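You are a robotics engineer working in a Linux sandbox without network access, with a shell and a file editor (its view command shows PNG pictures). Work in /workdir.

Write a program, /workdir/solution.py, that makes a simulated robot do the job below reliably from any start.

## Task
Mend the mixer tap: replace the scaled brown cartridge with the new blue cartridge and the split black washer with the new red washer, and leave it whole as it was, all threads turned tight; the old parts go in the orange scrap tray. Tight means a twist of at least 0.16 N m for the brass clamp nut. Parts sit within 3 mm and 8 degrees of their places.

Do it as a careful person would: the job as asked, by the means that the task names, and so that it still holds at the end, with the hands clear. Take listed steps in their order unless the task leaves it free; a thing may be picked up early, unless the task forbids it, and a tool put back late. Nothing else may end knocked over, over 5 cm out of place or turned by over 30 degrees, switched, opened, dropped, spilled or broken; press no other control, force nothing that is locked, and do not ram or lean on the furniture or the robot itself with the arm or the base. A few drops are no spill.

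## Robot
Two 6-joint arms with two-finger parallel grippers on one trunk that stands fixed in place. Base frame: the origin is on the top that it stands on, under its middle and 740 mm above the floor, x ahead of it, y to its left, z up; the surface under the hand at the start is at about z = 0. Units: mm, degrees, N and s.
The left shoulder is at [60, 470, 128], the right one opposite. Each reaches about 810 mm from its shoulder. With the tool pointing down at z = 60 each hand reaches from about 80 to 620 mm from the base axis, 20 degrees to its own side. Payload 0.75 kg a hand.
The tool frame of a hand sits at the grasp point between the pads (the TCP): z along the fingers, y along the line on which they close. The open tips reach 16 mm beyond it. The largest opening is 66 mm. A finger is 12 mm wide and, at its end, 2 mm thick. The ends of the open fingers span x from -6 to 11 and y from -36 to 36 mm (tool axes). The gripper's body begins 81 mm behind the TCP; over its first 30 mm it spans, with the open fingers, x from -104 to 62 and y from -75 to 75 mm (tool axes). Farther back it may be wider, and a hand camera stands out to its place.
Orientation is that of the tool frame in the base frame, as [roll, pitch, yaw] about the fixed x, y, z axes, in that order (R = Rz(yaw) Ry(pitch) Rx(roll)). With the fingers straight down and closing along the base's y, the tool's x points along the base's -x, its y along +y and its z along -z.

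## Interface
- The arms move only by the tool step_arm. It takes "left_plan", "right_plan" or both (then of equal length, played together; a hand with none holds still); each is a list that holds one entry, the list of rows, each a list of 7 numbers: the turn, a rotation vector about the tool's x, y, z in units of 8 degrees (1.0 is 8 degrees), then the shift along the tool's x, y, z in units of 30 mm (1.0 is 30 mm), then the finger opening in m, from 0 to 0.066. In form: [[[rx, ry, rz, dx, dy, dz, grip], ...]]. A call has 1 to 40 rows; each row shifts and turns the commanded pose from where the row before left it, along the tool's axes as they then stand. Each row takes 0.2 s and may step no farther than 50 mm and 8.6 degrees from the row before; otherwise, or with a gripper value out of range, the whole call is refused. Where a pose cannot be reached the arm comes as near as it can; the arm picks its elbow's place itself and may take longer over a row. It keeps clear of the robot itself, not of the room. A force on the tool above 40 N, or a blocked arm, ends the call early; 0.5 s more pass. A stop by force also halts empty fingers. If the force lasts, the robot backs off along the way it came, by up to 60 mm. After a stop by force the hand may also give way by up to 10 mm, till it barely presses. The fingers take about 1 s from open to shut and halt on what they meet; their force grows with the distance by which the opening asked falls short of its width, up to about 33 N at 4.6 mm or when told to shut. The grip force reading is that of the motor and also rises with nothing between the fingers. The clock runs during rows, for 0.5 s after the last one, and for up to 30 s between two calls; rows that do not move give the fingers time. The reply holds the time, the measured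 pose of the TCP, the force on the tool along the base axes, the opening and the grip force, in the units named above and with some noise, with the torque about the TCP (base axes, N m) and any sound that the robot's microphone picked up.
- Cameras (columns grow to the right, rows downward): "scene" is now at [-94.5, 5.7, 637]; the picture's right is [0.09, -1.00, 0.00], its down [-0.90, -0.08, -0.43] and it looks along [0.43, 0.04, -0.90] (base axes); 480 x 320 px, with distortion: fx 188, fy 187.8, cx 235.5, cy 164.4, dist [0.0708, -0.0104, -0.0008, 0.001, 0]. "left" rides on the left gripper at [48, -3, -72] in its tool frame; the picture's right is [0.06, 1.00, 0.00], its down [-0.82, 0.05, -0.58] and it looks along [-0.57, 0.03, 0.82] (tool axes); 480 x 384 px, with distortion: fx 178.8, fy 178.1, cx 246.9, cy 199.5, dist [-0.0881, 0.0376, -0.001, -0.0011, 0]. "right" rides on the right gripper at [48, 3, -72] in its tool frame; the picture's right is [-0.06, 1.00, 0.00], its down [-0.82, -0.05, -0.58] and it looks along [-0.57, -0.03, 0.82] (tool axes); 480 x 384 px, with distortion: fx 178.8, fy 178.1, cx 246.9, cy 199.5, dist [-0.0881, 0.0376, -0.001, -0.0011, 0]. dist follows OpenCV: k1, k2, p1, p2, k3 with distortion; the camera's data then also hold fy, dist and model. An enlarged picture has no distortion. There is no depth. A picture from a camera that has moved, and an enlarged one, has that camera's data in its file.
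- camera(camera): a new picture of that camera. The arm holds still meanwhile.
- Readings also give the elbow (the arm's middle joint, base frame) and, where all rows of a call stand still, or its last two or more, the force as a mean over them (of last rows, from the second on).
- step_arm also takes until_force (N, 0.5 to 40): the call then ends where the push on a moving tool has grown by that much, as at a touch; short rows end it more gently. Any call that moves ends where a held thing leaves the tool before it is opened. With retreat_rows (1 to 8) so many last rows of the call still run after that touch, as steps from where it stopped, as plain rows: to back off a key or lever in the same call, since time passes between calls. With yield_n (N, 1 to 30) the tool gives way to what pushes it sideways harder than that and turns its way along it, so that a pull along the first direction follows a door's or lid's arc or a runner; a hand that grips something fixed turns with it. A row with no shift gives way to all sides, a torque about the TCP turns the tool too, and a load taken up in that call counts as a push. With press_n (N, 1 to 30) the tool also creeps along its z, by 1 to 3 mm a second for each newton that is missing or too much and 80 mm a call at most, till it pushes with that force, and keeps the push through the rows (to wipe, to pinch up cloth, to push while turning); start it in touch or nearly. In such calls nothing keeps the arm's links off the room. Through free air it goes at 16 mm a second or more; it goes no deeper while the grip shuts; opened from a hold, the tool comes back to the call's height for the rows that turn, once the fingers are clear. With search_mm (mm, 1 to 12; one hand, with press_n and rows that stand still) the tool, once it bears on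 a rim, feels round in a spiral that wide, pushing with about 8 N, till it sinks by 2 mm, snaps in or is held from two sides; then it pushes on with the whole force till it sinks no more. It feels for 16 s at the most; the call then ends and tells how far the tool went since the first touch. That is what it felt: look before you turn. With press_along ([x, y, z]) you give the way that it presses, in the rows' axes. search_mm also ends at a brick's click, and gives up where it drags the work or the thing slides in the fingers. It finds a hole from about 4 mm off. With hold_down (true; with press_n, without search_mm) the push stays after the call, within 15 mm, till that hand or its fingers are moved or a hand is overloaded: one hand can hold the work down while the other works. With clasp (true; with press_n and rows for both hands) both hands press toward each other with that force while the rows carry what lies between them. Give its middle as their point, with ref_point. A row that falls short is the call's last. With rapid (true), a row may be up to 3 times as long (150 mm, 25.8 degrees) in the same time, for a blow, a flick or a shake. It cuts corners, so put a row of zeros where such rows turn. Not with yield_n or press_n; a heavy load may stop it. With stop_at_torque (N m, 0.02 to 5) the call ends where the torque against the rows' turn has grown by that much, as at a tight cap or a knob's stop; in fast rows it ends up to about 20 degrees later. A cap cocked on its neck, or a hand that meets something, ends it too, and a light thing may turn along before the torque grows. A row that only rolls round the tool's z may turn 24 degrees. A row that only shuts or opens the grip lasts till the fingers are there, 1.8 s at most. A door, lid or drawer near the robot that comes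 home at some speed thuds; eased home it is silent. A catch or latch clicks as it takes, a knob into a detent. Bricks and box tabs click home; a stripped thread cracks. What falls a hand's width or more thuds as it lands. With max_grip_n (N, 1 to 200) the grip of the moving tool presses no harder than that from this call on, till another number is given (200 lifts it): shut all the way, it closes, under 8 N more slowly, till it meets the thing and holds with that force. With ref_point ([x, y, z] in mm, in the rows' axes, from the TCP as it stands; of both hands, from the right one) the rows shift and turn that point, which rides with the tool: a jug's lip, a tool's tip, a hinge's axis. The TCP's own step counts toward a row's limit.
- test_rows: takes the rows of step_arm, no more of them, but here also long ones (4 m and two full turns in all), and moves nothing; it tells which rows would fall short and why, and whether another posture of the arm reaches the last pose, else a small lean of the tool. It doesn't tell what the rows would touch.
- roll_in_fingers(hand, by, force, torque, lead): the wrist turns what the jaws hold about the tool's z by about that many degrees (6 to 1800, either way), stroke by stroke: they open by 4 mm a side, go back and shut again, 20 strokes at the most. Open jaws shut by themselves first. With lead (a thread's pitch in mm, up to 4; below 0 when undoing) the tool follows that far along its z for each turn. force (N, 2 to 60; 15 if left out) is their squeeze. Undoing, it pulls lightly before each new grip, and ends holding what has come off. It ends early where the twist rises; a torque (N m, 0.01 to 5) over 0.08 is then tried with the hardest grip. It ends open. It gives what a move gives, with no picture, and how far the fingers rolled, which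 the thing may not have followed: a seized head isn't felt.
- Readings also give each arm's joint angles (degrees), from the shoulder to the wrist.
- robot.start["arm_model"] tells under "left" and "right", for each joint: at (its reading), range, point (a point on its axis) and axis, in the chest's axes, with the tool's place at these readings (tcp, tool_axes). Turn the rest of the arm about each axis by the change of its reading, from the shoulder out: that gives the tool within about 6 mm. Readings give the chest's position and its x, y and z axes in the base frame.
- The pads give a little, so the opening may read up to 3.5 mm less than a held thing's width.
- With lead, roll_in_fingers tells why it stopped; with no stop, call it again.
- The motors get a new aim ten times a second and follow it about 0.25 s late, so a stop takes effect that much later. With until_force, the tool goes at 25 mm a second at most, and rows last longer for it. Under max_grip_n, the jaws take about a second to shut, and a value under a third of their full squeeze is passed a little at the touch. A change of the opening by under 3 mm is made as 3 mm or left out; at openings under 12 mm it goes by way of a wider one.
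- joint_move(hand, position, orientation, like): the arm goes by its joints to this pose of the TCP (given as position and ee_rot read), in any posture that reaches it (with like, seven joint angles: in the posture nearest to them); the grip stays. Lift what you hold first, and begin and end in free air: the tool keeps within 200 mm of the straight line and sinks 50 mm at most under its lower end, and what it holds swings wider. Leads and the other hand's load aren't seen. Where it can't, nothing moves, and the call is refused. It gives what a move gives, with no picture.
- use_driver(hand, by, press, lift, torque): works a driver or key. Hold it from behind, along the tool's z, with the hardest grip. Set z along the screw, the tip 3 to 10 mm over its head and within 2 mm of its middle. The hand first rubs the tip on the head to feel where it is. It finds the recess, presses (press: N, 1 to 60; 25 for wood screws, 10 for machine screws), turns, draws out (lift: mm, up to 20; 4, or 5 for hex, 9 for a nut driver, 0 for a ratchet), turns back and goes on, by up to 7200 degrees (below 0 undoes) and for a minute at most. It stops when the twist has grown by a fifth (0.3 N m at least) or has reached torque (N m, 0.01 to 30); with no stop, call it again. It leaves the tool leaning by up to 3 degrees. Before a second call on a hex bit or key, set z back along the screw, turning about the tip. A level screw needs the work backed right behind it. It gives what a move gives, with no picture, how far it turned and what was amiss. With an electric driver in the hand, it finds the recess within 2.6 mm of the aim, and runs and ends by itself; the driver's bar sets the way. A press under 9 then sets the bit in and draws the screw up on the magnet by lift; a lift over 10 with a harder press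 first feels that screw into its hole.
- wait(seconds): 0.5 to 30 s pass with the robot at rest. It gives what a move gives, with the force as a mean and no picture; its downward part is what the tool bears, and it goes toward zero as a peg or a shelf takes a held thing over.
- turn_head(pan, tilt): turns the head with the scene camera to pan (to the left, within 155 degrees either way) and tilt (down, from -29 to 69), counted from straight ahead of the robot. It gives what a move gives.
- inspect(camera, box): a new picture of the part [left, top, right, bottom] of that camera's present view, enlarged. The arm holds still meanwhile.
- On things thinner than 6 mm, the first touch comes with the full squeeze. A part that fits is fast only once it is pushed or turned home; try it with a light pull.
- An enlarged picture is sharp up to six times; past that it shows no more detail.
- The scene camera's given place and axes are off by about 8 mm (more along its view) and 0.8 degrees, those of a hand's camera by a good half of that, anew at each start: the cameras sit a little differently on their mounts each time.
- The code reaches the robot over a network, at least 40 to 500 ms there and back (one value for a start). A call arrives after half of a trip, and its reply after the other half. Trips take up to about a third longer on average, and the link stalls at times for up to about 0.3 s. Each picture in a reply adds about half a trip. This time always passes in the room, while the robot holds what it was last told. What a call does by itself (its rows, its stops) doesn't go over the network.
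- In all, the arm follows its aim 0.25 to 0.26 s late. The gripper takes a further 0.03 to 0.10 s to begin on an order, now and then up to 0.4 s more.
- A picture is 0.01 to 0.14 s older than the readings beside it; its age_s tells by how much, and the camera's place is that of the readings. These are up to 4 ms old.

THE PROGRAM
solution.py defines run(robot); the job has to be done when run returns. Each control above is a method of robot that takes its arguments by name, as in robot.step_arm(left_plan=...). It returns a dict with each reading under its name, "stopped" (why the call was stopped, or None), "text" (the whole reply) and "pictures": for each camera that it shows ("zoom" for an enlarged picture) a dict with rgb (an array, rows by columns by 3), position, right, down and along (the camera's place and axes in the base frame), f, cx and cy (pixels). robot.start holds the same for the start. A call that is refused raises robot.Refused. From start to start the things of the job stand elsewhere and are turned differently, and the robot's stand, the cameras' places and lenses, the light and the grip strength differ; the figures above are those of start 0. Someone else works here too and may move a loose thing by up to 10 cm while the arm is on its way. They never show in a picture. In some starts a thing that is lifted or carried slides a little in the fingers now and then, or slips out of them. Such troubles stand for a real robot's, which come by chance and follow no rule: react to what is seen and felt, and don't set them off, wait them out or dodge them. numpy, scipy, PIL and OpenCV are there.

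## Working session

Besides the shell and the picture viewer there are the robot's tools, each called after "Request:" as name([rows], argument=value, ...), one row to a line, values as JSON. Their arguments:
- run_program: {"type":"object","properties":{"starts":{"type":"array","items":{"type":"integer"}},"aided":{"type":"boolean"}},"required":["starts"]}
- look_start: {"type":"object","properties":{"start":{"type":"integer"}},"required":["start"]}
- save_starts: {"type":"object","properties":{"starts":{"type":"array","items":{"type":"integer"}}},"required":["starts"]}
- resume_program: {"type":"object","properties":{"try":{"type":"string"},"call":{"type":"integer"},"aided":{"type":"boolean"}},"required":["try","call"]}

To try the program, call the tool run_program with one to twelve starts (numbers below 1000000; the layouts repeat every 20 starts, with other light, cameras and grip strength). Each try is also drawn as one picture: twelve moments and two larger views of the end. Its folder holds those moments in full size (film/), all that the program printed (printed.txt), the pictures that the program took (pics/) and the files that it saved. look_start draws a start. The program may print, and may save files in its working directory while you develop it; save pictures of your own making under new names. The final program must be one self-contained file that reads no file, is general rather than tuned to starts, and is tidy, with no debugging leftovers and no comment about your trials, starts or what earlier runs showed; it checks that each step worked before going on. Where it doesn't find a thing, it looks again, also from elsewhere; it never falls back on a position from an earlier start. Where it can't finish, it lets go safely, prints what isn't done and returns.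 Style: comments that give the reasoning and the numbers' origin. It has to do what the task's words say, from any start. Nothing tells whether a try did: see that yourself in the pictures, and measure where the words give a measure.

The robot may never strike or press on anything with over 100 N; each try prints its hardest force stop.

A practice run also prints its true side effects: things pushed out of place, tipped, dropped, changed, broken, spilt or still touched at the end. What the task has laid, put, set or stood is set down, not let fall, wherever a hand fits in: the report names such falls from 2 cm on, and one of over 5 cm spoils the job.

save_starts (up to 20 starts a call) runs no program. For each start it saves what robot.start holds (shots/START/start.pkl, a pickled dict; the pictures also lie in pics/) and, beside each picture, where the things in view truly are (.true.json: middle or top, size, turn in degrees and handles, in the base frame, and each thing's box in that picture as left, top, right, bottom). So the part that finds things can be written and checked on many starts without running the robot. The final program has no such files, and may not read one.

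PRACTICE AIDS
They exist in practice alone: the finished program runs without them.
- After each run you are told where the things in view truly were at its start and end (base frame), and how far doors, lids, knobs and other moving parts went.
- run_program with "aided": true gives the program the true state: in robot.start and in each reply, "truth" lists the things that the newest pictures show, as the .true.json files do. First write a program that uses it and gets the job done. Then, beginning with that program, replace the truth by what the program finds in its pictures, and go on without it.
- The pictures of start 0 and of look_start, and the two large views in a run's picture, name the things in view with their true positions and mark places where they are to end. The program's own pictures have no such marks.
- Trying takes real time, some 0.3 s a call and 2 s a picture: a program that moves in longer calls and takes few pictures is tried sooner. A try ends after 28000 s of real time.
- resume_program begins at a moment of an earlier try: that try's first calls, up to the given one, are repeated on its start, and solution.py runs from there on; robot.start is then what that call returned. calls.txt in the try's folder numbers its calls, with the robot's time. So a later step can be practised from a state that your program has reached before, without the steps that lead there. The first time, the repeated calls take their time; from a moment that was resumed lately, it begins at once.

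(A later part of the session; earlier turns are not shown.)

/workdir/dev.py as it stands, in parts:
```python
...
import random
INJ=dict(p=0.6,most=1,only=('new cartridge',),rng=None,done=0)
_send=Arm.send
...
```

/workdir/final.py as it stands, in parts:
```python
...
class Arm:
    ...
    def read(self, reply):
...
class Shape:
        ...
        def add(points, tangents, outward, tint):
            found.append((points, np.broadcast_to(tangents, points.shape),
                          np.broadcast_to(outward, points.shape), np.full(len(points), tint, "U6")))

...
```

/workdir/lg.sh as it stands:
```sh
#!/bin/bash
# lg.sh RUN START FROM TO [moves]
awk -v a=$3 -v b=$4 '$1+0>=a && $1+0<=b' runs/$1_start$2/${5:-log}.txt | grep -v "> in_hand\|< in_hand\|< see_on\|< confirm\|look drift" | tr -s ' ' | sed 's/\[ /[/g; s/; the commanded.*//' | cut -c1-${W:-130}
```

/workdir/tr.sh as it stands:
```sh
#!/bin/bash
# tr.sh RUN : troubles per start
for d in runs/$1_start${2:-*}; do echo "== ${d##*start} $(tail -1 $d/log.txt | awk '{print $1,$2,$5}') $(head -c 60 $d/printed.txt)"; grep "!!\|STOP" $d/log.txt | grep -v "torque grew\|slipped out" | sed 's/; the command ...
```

Request:
run_program(starts=[140,141,142,143,144,145,146,147,148,149,163,183], aided=true)

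```text
start 140: the program ran to its end; ended at 790 s after 607 calls; force stops 2, the hardest at 46 N; side effects: none; picture: runs/048_start140/film.png
truly, at the start (base frame, mm): new blue cartridge middle [202.0, -143.0, 41.0], turned 46.0 degrees; new red washer middle [108.0, -177.0, 4.0], turned 168.0 degrees; chrome shroud middle [230.0, 0.0, 108.0], turned -90.0 degrees; mixer handle middle [199.0, 0.0, 145.0], turned -90.0 degrees; scrap tray top [151.0, 247.0, 4.0], turned -124.0 degrees; orange scrap tray middle [151.0, 247.0, 13.0], turned -124.0 degrees; leaflet middle [530.0, -131.0, 133.0], turned -79.0 degrees
truly, at the end (base frame, mm): new blue cartridge middle [228.0, 0.0, 107.0], turned -90.0 degrees; chrome shroud middle [230.0, 0.0, 108.0], turned -90.0 degrees; mixer handle middle [200.0, 1.0, 145.0], turned -92.0 degrees; scaled brown cartridge middle [125.0, 223.0, 45.0], turned -61.0 degrees; split black washer middle [160.0, 275.0, 8.0], turned -30.0 degrees; scrap tray top [145.0, 249.0, 4.0], turned -124.0 degrees; orange scrap tray middle [145.0, 249.0, 13.0], turned -124.0 degrees; leaflet middle [530.0, -131.0, 133.0], turned -79.0 degrees
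The tap is mended, and the old parts are in the tray.

start 141: the program ran to its end; ended at 769 s after 593 calls; force stops 0; side effects: none; picture: runs/048_start141/film.png
truly, at the start (base frame, mm): new blue cartridge middle [91.0, -143.0, 41.0], turned 93.0 degrees; new red washer middle [246.0, -264.0, 4.0], turned 54.0 degrees; chrome shroud middle [330.0, -100.0, 108.0], turned -90.0 degrees; mixer handle middle [299.0, -100.0, 145.0], turned -90.0 degrees; scrap tray top [215.0, 119.0, 4.0], turned -61.0 degrees; orange scrap tray middle [215.0, 119.0, 13.0], turned -61.0 degrees; leaflet middle [545.0, -69.0, 133.0], turned -99.0 degrees
truly, at the end (base frame, mm): new red washer middle [329.0, -100.0, 120.0], turned 34.0 degrees; chrome shroud middle [330.0, -100.0, 108.0], turned -91.0 degrees; mixer handle middle [299.0, -100.0, 145.0], turned -90.0 degrees; scaled brown cartridge middle [233.0, 98.0, 45.0], turned -108.0 degrees; split black washer middle [206.0, 150.0, 8.0], turned -166.0 degrees; scrap tray top [222.0, 122.0, 4.0], turned -62.0 degrees; orange scrap tray middle [222.0, 122.0, 13.0], turned -62.0 degrees
The tap is mended, and the old parts are in the tray.

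start 142: the program ran to its end; ended at 871 s after 718 calls; force stops 0; side effects: none; picture: runs/048_start142/film.png
truly, at the start (base frame, mm): new blue cartridge middle [154.0, -116.0, 41.0], turned -81.0 degrees; new red washer middle [224.0, -211.0, 4.0], turned 60.0 degrees; chrome shroud middle [280.0, -50.0, 108.0], turned -90.0 degrees; mixer handle middle [249.0, -50.0, 145.0], turned -90.0 degrees; scrap tray top [185.0, 256.0, 4.0], turned -96.0 degrees; leaflet middle [491.0, 2.0, 133.0], turned -94.0 degrees; orange scrap tray middle [185.0, 256.0, 13.0], turned -96.0 degrees
truly, at the end (base frame, mm): new blue cartridge middle [278.0, -50.0, 107.0], turned -91.0 degrees; new red washer middle [279.0, -50.0, 120.0], turned 58.0 degrees; chrome shroud middle [280.0, -50.0, 108.0], turned -90.0 degrees; mixer handle middle [249.0, -50.0, 145.0], turned -91.0 degrees; scaled brown cartridge middle [176.0, 222.0, 45.0], turned -148.0 degrees; split black washer middle [183.0, 283.0, 8.0], turned -164.0 degrees; scrap tray top [185.0, 256.0, 4.0], turned -96.0 degrees; orange scrap tray middle [185.0, 256.0, 13.0], turned -96.0 degrees
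The tap is mended, and the old parts are in the tray.

start 143: the program ran to its end; ended at 1083 s after 784 calls; force stops 0; side effects: none; picture: runs/048_start143/film.png
truly, at the start (base frame, mm): new blue cartridge middle [299.0, -272.0, 41.0], turned -156.0 degrees; new red washer middle [184.0, -147.0, 4.0], turned 82.0 degrees; chrome shroud middle [330.0, -50.0, 108.0], turned -90.0 degrees; mixer handle middle [299.0, -50.0, 145.0], turned -90.0 degrees; scrap tray top [185.0, 193.0, 4.0], turned -94.0 degrees; orange scrap tray middle [185.0, 193.0, 13.0], turned -94.0 degrees; leaflet middle [622.0, -69.0, 133.0], turned -78.0 degrees
truly, at the end (base frame, mm): new blue cartridge middle [328.0, -50.0, 107.0], turned -89.0 degrees; new red washer middle [329.0, -50.0, 120.0], turned 82.0 degrees; chrome shroud middle [330.0, -50.0, 108.0], turned -90.0 degrees; mixer handle middle [299.0, -50.0, 145.0], turned -90.0 degrees; scaled brown cartridge middle [174.0, 158.0, 45.0], turned -43.0 degrees; split black washer middle [180.0, 220.0, 8.0], turned -133.0 degrees; scrap tray top [176.0, 187.0, 4.0], turned -93.0 degrees; orange scrap tray middle [176.0, 187.0, 13.0], turned -93.0 degrees
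The tap is mended, and the old parts are in the tray.

start 144: the program ran to its end; ended at 812 s after 590 calls; force stops 0; side effects: none; picture: runs/048_start144/film.png
truly, at the start (base frame, mm): new blue cartridge middle [245.0, -234.0, 41.0], turned 122.0 degrees; new red washer middle [323.0, -104.0, 4.0], turned -51.0 degrees; chrome shroud middle [330.0, 50.0, 108.0], turned -90.0 degrees; mixer handle middle [299.0, 50.0, 145.0], turned -90.0 degrees; scrap tray top [180.0, 213.0, 4.0], turned -63.0 degrees; orange scrap tray middle [180.0, 213.0, 13.0], turned -63.0 degrees; leaflet middle [577.0, 112.0, 133.0], turned -110.0 degrees
truly, at the end (base frame, mm): new blue cartridge middle [328.0, 50.0, 107.0], turned -91.0 degrees; new red washer middle [330.0, 49.0, 120.0], turned -104.0 degrees; chrome shroud middle [330.0, 50.0, 108.0], turned -90.0 degrees; mixer handle middle [300.0, 51.0, 145.0], turned -91.0 degrees; scaled brown cartridge middle [192.0, 190.0, 45.0], turned -121.0 degrees; split black washer middle [167.0, 242.0, 8.0], turned -119.0 degrees; scrap tray top [179.0, 214.0, 4.0], turned -63.0 degrees; orange scrap tray middle [179.0, 214.0, 13.0], turned -63.0 degrees
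The tap is mended, and the old parts are in the tray.

start 145: the program ran to its end; ended at 828 s after 684 calls; force stops 0; side effects: none; picture: runs/048_start145/film.png
truly, at the start (base frame, mm): new blue cartridge middle [101.0, -144.0, 41.0], turned 82.0 degrees; new red washer middle [373.0, -112.0, 4.0], turned -155.0 degrees; chrome shroud middle [330.0, 0.0, 108.0], turned -90.0 degrees; mixer handle middle [299.0, 0.0, 145.0], turned -90.0 degrees; scrap tray top [176.0, 138.0, 4.0], turned -69.0 degrees; orange scrap tray middle [176.0, 138.0, 13.0], turned -69.0 degrees; leaflet middle [529.0, 85.0, 133.0], turned -89.0 degrees
truly, at the end (base frame, mm): new red washer middle [330.0, -1.0, 120.0], turned -64.0 degrees; chrome shroud middle [330.0, 0.0, 108.0], turned -90.0 degrees; mixer handle middle [300.0, 0.0, 145.0], turned -91.0 degrees; scaled brown cartridge middle [185.0, 114.0, 45.0], turned -136.0 degrees; split black washer middle [164.0, 168.0, 8.0], turned -165.0 degrees; scrap tray top [176.0, 138.0, 4.0], turned -69.0 degrees; orange scrap tray middle [176.0, 138.0, 13.0], turned -69.0 degrees
The tap is mended, and the old parts are in the tray.

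start 146: the program ran to its end; ended at 661 s after 453 calls; force stops 1, the hardest at 40 N; side effects: mixer cartridge is still touched; picture: runs/048_start146/film.png
truly, at the start (base frame, mm): new blue cartridge middle [141.0, -213.0, 41.0], turned 115.0 degrees; new red washer middle [216.0, -268.0, 4.0], turned -72.0 degrees; chrome shroud middle [180.0, -50.0, 108.0], turned -90.0 degrees; mixer handle middle [149.0, -50.0, 145.0], turned -90.0 degrees; scrap tray top [147.0, 260.0, 4.0], turned -95.0 degrees; leaflet middle [459.0, -134.0, 133.0], turned -72.0 degrees; orange scrap tray middle [147.0, 260.0, 13.0], turned -95.0 degrees
truly, at the end (base frame, mm): new blue cartridge middle [76.0, -4.0, 33.0], turned -78.0 degrees; new red washer middle [216.0, -268.0, 4.0], turned -72.0 degrees; brass clamp nut middle [260.0, -197.0, 19.0], turned 177.0 degrees; chrome shroud middle [292.0, -360.0, 22.0], turned -89.0 degrees; mixer handle middle [28.0, -164.0, 11.0], turned -90.0 degrees; scaled brown cartridge middle [143.0, 229.0, 45.0], turned -32.0 degrees; split black washer middle [148.0, 291.0, 8.0], turned 180.0 degrees; scrap tray top [147.0, 261.0, 4.0], turned -95.0 degrees; orange scrap tray middle [147.0, 261.0, 13.0], turned -95.0 degrees; leaflet middle [459.0, -134.0, 133.0], turned -72.0 degrees
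Could not fit the new cartridge, because the new cartridge is not in sight.
Not done: fit the new cartridge, fit the new washer, fit the nut, fit the shroud, fit the handle.

start 147: the program ran to its end; ended at 964 s after 629 calls; force stops 0; side effects: none; picture: runs/048_start147/film.png
truly, at the start (base frame, mm): new blue cartridge middle [237.0, 75.0, 41.0], turned 101.0 degrees; new red washer middle [76.0, -253.0, 4.0], turned 8.0 degrees; chrome shroud middle [180.0, -50.0, 108.0], turned -90.0 degrees; mixer handle middle [149.0, -50.0, 145.0], turned -90.0 degrees; scrap tray top [193.0, 217.0, 4.0], turned -125.0 degrees; leaflet middle [412.0, -37.0, 133.0], turned -94.0 degrees; orange scrap tray middle [193.0, 217.0, 13.0], turned -125.0 degrees
truly, at the end (base frame, mm): new blue cartridge middle [178.0, -50.0, 107.0], turned -90.0 degrees; chrome shroud middle [180.0, -50.0, 108.0], turned -90.0 degrees; mixer handle middle [149.0, -49.0, 145.0], turned -91.0 degrees; scaled brown cartridge middle [182.0, 188.0, 45.0], turned -75.0 degrees; split black washer middle [217.0, 238.0, 8.0], turned -30.0 degrees; scrap tray top [201.0, 211.0, 4.0], turned -126.0 degrees; orange scrap tray middle [201.0, 211.0, 13.0], turned -126.0 degrees; leaflet middle [412.0, -37.0, 133.0], turned -94.0 degrees
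The tap is mended, and the old parts are in the tray.

start 148: the program ran to its end; ended at 957 s after 633 calls; force stops 0; side effects: none; picture: runs/048_start148/film.png
truly, at the start (base frame, mm): new blue cartridge middle [416.0, -177.0, 41.0], turned 123.0 degrees; new red washer middle [278.0, -239.0, 4.0], turned -155.0 degrees; chrome shroud middle [330.0, -100.0, 108.0], turned -90.0 degrees; mixer handle middle [299.0, -100.0, 145.0], turned -90.0 degrees; scrap tray top [287.0, 160.0, 4.0], turned -74.0 degrees; leaflet middle [670.0, -227.0, 133.0], turned -92.0 degrees; orange scrap tray middle [287.0, 160.0, 13.0], turned -74.0 degrees
truly, at the end (base frame, mm): chrome shroud middle [330.0, -100.0, 108.0], turned -89.0 degrees; mixer handle middle [299.0, -100.0, 145.0], turned -90.0 degrees; scaled brown cartridge middle [296.0, 133.0, 45.0], turned -135.0 degrees; split black washer middle [284.0, 190.0, 8.0], turned -135.0 degrees; scrap tray top [287.0, 160.0, 4.0], turned -74.0 degrees; orange scrap tray middle [287.0, 160.0, 13.0], turned -74.0 degrees
The tap is mended, and the old parts are in the tray.

start 149: the program ran to its end; ended at 943 s after 800 calls; force stops 0; side effects: none; picture: runs/048_start149/film.png
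truly, at the start (base frame, mm): new blue cartridge middle [157.0, -159.0, 41.0], turned -97.0 degrees; new red washer middle [301.0, -284.0, 4.0], turned -8.0 degrees; chrome shroud middle [330.0, -50.0, 108.0], turned -90.0 degrees; mixer handle middle [299.0, -50.0, 145.0], turned -90.0 degrees; scrap tray top [260.0, 108.0, 4.0], turned -127.0 degrees; orange scrap tray middle [260.0, 108.0, 13.0], turned -127.0 degrees; leaflet middle [561.0, -25.0, 133.0], turned -75.0 degrees
truly, at the end (base frame, mm): new blue cartridge middle [329.0, -50.0, 107.0], turned -90.0 degrees; new red washer middle [330.0, -51.0, 120.0], turned -1.0 degrees; chrome shroud middle [330.0, -50.0, 108.0], turned -90.0 degrees; mixer handle middle [299.0, -50.0, 145.0], turned -89.0 degrees; scaled brown cartridge middle [240.0, 86.0, 45.0], turned -87.0 degrees; split black washer middle [280.0, 136.0, 8.0], turned -75.0 degrees; scrap tray top [260.0, 108.0, 4.0], turned -127.0 degrees; orange scrap tray middle [260.0, 108.0, 13.0], turned -127.0 degrees
The tap is mended, and the old parts are in the tray.

start 163: the program ran to its end; ended at 901 s after 627 calls; force stops 0; side effects: none; picture: runs/048_start163/film.png
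truly, at the start (base frame, mm): new blue cartridge middle [299.0, -272.0, 41.0], turned -156.0 degrees; new red washer middle [184.0, -147.0, 4.0], turned 82.0 degrees; chrome shroud middle [330.0, -50.0, 108.0], turned -90.0 degrees; mixer handle middle [299.0, -50.0, 145.0], turned -90.0 degrees; scrap tray top [185.0, 193.0, 4.0], turned -94.0 degrees; orange scrap tray middle [185.0, 193.0, 13.0], turned -94.0 degrees; leaflet middle [622.0, -69.0, 133.0], turned -78.0 degrees
truly, at the end (base frame, mm): new blue cartridge middle [328.0, -50.0, 107.0], turned -90.0 degrees; new red washer middle [329.0, -51.0, 120.0], turned 83.0 degrees; chrome shroud middle [330.0, -50.0, 108.0], turned -90.0 degrees; mixer handle middle [299.0, -50.0, 145.0], turned -90.0 degrees; scaled brown cartridge middle [191.0, 159.0, 45.0], turned -39.0 degrees; split black washer middle [196.0, 221.0, 8.0], turned -179.0 degrees; scrap tray top [197.0, 192.0, 4.0], turned -94.0 degrees; orange scrap tray middle [197.0, 192.0, 13.0], turned -94.0 degrees
The tap is mended, and the old parts are in the tray.

start 183: the program ran to its end; ended at 770 s after 609 calls; force stops 0; side effects: none; picture: runs/048_start183/film.png
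truly, at the start (base frame, mm): new blue cartridge middle [299.0, -272.0, 41.0], turned -156.0 degrees; new red washer middle [184.0, -147.0, 4.0], turned 82.0 degrees; chrome shroud middle [330.0, -50.0, 108.0], turned -90.0 degrees; mixer handle middle [299.0, -50.0, 145.0], turned -90.0 degrees; scrap tray top [185.0, 193.0, 4.0], turned -94.0 degrees; orange scrap tray middle [185.0, 193.0, 13.0], turned -94.0 degrees; leaflet middle [622.0, -69.0, 133.0], turned -78.0 degrees
truly, at the end (base frame, mm): new blue cartridge middle [328.0, -50.0, 107.0], turned -89.0 degrees; new red washer middle [329.0, -50.0, 120.0], turned 81.0 degrees; chrome shroud middle [330.0, -50.0, 108.0], turned -90.0 degrees; mixer handle middle [299.0, -50.0, 145.0], turned -90.0 degrees; scaled brown cartridge middle [181.0, 164.0, 45.0], turned -144.0 degrees; split black washer middle [187.0, 223.0, 8.0], turned -30.0 degrees; scrap tray top [185.0, 192.0, 4.0], turned -94.0 degrees; orange scrap tray middle [185.0, 192.0, 13.0], turned -94.0 degrees
The tap is mended, and the old parts are in the tray.
```

```bash
cd /workdir && W=130 ./tr.sh 048; grep -c make_room runs/048_start*/log.txt
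```

```text
== 140 607 790 673 The tap is mended, and the old parts are in the tray.
190 STOP the force on the tool passed its limit at 46 N
190 !! pull the old cartridge does not come off
253 !! INJECT new cartridge [202.5 -146.5 61.9] fit_cartridge:new cartridge/fetch:new cartridge/pick:new cartridge
264 STOP the force on the tool passed its limit at 40 N
264 !! slide_on the right arm was stopped on its way
266 !! in_hand Unclear it is not clear how the new cartridge lies in the fingers
270 !! in_hand Unclear it is not clear how the new cartridge lies in the fingers
366 !! pick the new washer has gone from under the hand
== 141 593 769 634 The tap is mended, and the old parts are in the tray.
295 !! INJECT new cartridge [79.9 -134.4 68.2] fit_cartridge:new cartridge/fetch:new cartridge/pick:new cartridge
== 142 718 871 732 The tap is mended, and the old parts are in the tray.
325 !! INJECT new cartridge [157.0 -118.2 63.1] fit_cartridge:new cartridge/fetch:new cartridge/pick:new cartridge
328 !! in_hand Unclear it is not clear how the new cartridge lies in the fingers
330 !! in_hand Unclear it is not clear how the new cartridge lies in the fingers
334 !! in_hand Unclear it is not clear how the new cartridge lies in the fingers
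== 143 784 1083 856 The tap is mended, and the old parts are in the tray.
312 !! INJECT new cartridge [308.6 -197.3 207.9] fit_cartridge:new cartridge/slide_on:new cartridge
378 !! pick the hand does not get to the new cartridge
== 144 590 812 668 The tap is mended, and the old parts are in the tray.
229 !! INJECT new cartridge [235.6 -235.7 66.2] fit_cartridge:new cartridge/fetch:new cartridge/pick:new cartridge
== 145 684 828 697 The tap is mended, and the old parts are in the tray.
247 !! INJECT new cartridge [98.3 -141.3 204.0] fit_cartridge:new cartridge/slide_on:new cartridge
== 146 453 661 598 Could not fit the new cartridge, because the new cartridge i
200 STOP the force on the tool passed its limit at 40 N
200 !! pull the old cartridge does not come off
270 !! INJECT new cartridge [185.7 -51.7 201.1] fit_cartridge:new cartridge/slide_on:new cartridge
315 !! locate the new cartridge is not in sight
360 !! locate the new cartridge is not in sight
406 !! locate the new cartridge is not in sight
450 !! locate the new cartridge is not in sight
== 147 629 964 785 The tap is mended, and the old parts are in the tray.
247 !! INJECT new cartridge [233.2 74.6 58.1] fit_cartridge:new cartridge/fetch:new cartridge/pick:new cartridge
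250 !! in_hand Unclear it is not clear how the new cartridge lies in the fingers
252 !! in_hand Unclear it is not clear how the new cartridge lies in the fingers
256 !! in_hand Unclear it is not clear how the new cartridge lies in the fingers
== 148 633 957 771 The tap is mended, and the old parts are in the tray.
308 !! INJECT new cartridge [413.4 -181.5 64.3] fit_cartridge:new cartridge/fetch:new cartridge/pick:new cartridge
311 !! in_hand Unclear it is not clear how the new cartridge lies in the fingers
313 !! in_hand Unclear it is not clear how the new cartridge lies in the fingers
317 !! in_hand Unclear it is not clear how the new cartridge lies in the fingers
== 149 800 943 775 The tap is mended, and the old parts are in the tray.
289 !! INJECT new cartridge [230.6 -114.6 206.5] fit_cartridge:new cartridge/slide_on:new cartridge
369 !! pick the hand does not get to the new cartridge
428 !! pick the hand does not get to the new cartridge
== 163 627 901 757 The tap is mended, and the old parts are in the tray.
297 !! INJECT new cartridge [296.0 -274.1 58.6] fit_cartridge:new cartridge/fetch:new cartridge/pick:new cartridge
300 !! in_hand Unclear it is not clear how the new cartridge lies in the fingers
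306 !! in_hand Unclear it is not clear how the new cartridge lies in the fingers
== 183 609 770 634 The tap is mended, and the old parts are in the tray.
303 !! INJECT new cartridge [300.1 -271.3 68.2] fit_cartridge:new cartridge/fetch:new cartridge/pick:new cartridge
runs/048_start140/log.txt:0
runs/048_start141/log.txt:0
runs/048_start142/log.txt:0
runs/048_start143/log.txt:0
runs/048_start144/log.txt:0
runs/048_start145/log.txt:0
runs/048_start146/log.txt:0
runs/048_start147/log.txt:0
runs/048_start148/log.txt:0
runs/048_start149/log.txt:0
runs/048_start163/log.txt:0
runs/048_start183/log.txt:0
```

View /workdir/runs/048_start146/film.png

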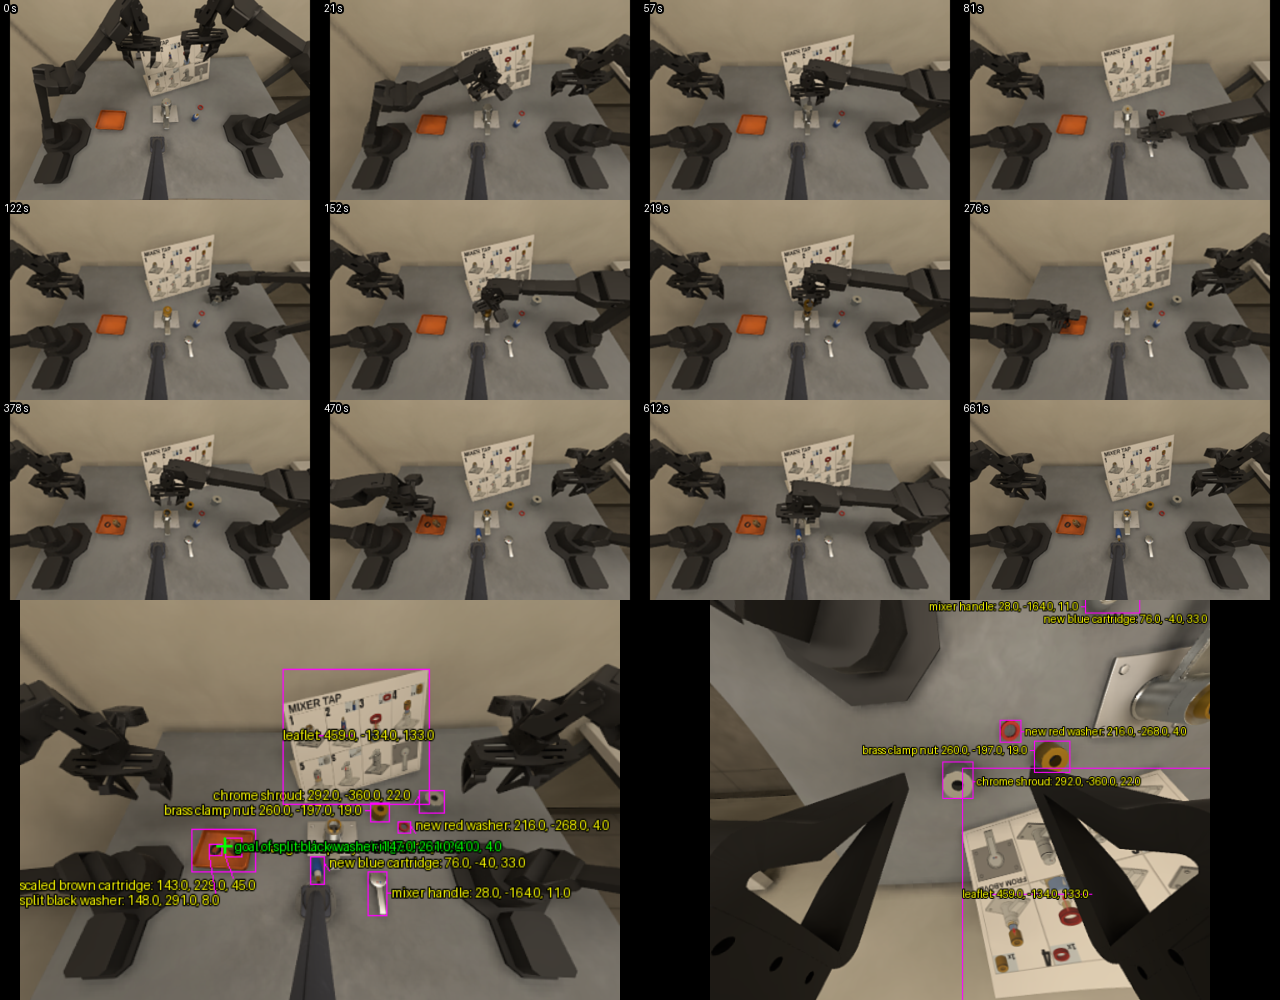

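```bash
cd /workdir && W=170 ./lg.sh 048 140 250 280; echo; W=170 ./lg.sh 048 149 360 372;  W=170 ./lg.sh 048 149 362 369 moves
```

```text
 250 364 fit#45 s0.75 P[205.4 -147.3 -1.7] y-44 t0.5 m0.88 d [-0.1 -0.8 -0.2] rot [-0.4 0.1 -0.0]
 251 366 shut r 28.4 at [202.0 -143.9 32.7] yaw 136
 252 366 fit#46 s0.94 P[205.1 -147.0 -1.8] y-44 t0.2 m0.72 d [0.0 -0.1 -0.3] rot [-0.2 0.1 0.1]
 253 368 !! INJECT new cartridge [202.5 -146.5 61.9] fit_cartridge:new cartridge/fetch:new cartridge/pick:new cartridge
 254 371 > slide_on new cartridge P[232.6 -4.1 64.3] y-180 t0.0 m0.00 34 ((30 2) (25 5) (19 6))
 255 371 T new blue cartridge [203.0, -145.0, 42.0] y 46.0 t 1 [1.0, 83.0]
 255 371 fit#47 s0.72 P[205.2 -148.8 28.2] y-44 t2.8 m0.28 d [-0.7 0.1 -1.3] rot [1.5 2.5 -0.1]
 256 371 fit#48 s0.00 P[202.8 -147.1 24.2] y-44 t14.4 m0.41 d [-3.5 2.0 -5.3] rot [8.6 11.6 0.9]
 264 384 STOP stopped in row 1 (right hand): the force on the tool passed its limit at 40 N (the readings are from after the stop)
 264 384 !! slide_on Trouble the right arm was stopped on its way
 264 384 !! fit_cartridge Trouble the right arm was stopped on its way
 264 384 > free_hands
 264 384 > stand_by r (r)
 264 384 > put r P[200.0 -150.0 0.0] y-180 t0.0 m0.00
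 265 384 T new blue cartridge [234.0, 0.0, 137.0] y -92.0 t 22 [93.0, 181.0]
 265 384 fit#49 s0.41 P[235.9 -3.2 114.3] y179 t3.9 m0.32 d [-2.6 -0.2 -1.6] rot [-0.1 4.3 0.0]
 266 384 fit#50 s0.00 P[235.9 -4.6 114.4] y179 t4.6 m0.33 d [-3.0 -0.4 -1.5] rot [-1.3 4.3 -0.5]
 266 384 !! in_hand Unclear it is not clear how the new cartridge lies in the fingers
 269 388 T new blue cartridge [197.0, -148.0, 189.0] y -91.0 t 22 [144.0, 233.0]
 269 388 fit#51 s0.41 P[198.9 -151.2 167.6] y-180 t4.1 m0.38 d [-2.9 -0.5 -1.6] rot [0.0 4.2 0.1]
 270 388 fit#52 s0.00 P[198.4 -152.9 166.4] y-180 t5.7 m0.35 d [-3.4 -0.5 -2.5] rot [-1.2 4.9 -0.6]
 270 388 !! in_hand Unclear it is not clear how the new cartridge lies in the fingers
 273 394 push 0 to [210.0 -149.6 106.4] err [0.5 0.1 -0.3] F [0.7 0.2 4.3] op 28.4
 274 395 push 0 to [210.0 -149.6 104.4] err [-0.9 0.5 0.1] F [1.2 1.5 4.0] op 28.4
 275 396 push 0 to [210.0 -149.6 102.4] err [-0.4 0.7 0.4] F [0.4 0.7 4.3] op 28.4
 276 397 push 0 to [210.0 -149.6 100.4] err [0.5 0.3 0.2] F [-0.2 -0.2 3.8] op 28.4
 277 398 push 0 to [210.0 -149.6 98.4] err [0.4 0.1 -0.1] F [-0.2 -0.1 4.9] op 28.4
 278 399 push 0 to [210.0 -149.6 96.4] err [1.4 -0.2 0.3] F [1.0 0.5 4.3] op 28.4
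 279 400 push 0 to [210.0 -149.6 94.4] err [0.3 -0.3 0.7] F [0.8 -0.3 4.2] op 28.4
 280 401 push 0 to [210.0 -149.6 92.4] err [0.1 -0.2 0.9] F [0.6 0.5 4.8] op 28.4

 369 443 !! pick Trouble the hand does not get to the new cartridge
 369 443 !! fetch Trouble the hand does not get to the new cartridge
 369 443 !! fit_cartridge Trouble the hand does not get to the new cartridge
 369 443 > free_hands
 371 446 > fit_cartridge new cartridge
 371 446 > park new cartridge
 371 446 > take_off r new cartridge
 371 446 < take_off False
 371 446 > locate r new cartridge
 372 448 > confirm r new cartridge P[103.7 -279.0 17.5] y-71 t90.0 m1.00
362 r to [118.4 -322.8 27.1] d [5.8 0.6 -106.7] err [-5.8 -0.6 106.7] rot [0.5 -0.0 0.4] push None F [-0.5 2.3 0.1] lag [0.20 0.78 0.28 0.17 -0.22 -0.25]
363 r to [118.4 -322.8 27.1] d [5.8 0.6 -106.7] err [-5.8 -0.6 106.7] rot [0.5 -0.0 0.4] push None F [-1.4 1.2 0.8] lag [0.20 0.78 0.28 0.17 -0.22 -0.25]
364 r to [118.4 -322.8 27.1] d [5.8 0.6 -106.7] err [-5.8 -0.6 106.7] rot [0.5 -0.0 0.4] push None F [-0.8 1.5 -0.7] lag [0.20 0.78 0.28 0.17 -0.22 -0.25]
365 r to [118.4 -322.8 27.1] d [5.8 0.6 -106.7] err [-5.8 -0.6 106.7] rot [0.5 -0.0 0.4] push None F [-1.4 1.5 0.8] lag [0.20 0.78 0.28 0.17 -0.22 -0.25]
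366 r to [118.4 -322.8 27.1] d [5.8 0.6 -106.7] err [-5.8 -0.7 106.7] rot [0.5 -0.0 0.4] push None F [-1.0 1.0 0.9] lag [0.20 0.78 0.28 0.17 -0.22 -0.25]
367 r to [118.4 -322.8 27.1] d [5.8 0.7 -106.7] err [-5.7 -0.7 106.7] rot [0.5 -0.0 0.4] push None F [-1.0 1.0 0.3] lag [0.20 0.78 0.28 0.17 -0.22 -0.25]
368 r to [118.4 -322.8 27.1] d [5.7 0.7 -106.7] err [-5.7 -0.7 106.7] rot [0.5 -0.0 0.4] push None F [0.2 1.7 0.2] lag [0.20 0.78 0.28 0.17 -0.22 -0.25]
369 r to [118.4 -322.8 27.1] d [5.7 0.7 -106.7] err [-5.7 -0.7 106.7] rot [0.5 -0.0 0.4] push None F [-0.6 0.6 -0.5] lag [0.20 0.78 0.28 0.17 -0.22 -0.25]
```

```bash
cd /workdir && sed -i "s/^INJ=dict(p=0.6/INJ=dict(p=0.0/" dev.py && mkdir -p old/v048 && cp s?_*.py dev.py old/v048/ && cat ed.py && for f in s?_*.py; do awk -v f=$f 'length>108{print f":"NR": "length}' $f; done | tr '\n' ' '; python3 -m pyflakes final.py; python3 - <<'E'
import ast,re
src=open('/workdir/final.py').read()
t=ast.parse(src)
names=set()
for n in ast.walk(t):
    if isinstance(n,(ast.FunctionDef,ast.ClassDef)):names.add(n.name)
    if isinstance(n,ast.Attribute) and isinstance(n.ctx,ast.Store):names.add(n.attr)
    if isinstance(n,ast.Name) and isinstance(n.ctx,ast.Store):names.add(n.id)
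for n in sorted(names):
    if len(re.findall(r'\b%s\b'%n,src))<2:print('once',n)
E
```

```text
def sub(f,a,b,n=1):
    s=open(f).read();assert s.count(a)>=1,(f,a);open(f,'w').write(s.replace(a,b) if n==0 else s.replace(a,b,n))
s1_arm.py:269: 110 s2_view.py:299: 114 s3_parts.py:72: 111 s3_parts.py:85: 114 s3_parts.py:90: 118 s4_room.py:38: 116 s5_bench.py:21: 113 s5_bench.py:25: 118 s5_bench.py:81: 121 s5_bench.py:92: 115 s5_bench.py:151: 129 s5_bench.py:164: 109 s5_bench.py:194: 110 s5_bench.py:276: 126 s5_bench.py:277: 123 s5_bench.py:308: 123 s5_bench.py:330: 115 s5_bench.py:366: 122 s5_bench.py:375: 111 s5_bench.py:408: 121 s6_job.py:39: 131 s6_job.py:47: 121 s6_job.py:48: 110 s6_job.py:71: 112 s6_job.py:99: 112 s6_job.py:243: 113 s6_job.py:261: 121 s6_job.py:279: 111 s6_job.py:289: 120 s6_job.py:325: 110 s6_job.py:329: 113 s6_job.py:363: 114 s6_job.py:364: 113 s6_job.py:375: 109 s6_job.py:377: 121 once __call__
once __matmul__
python3.13: No module named pyflakes
```

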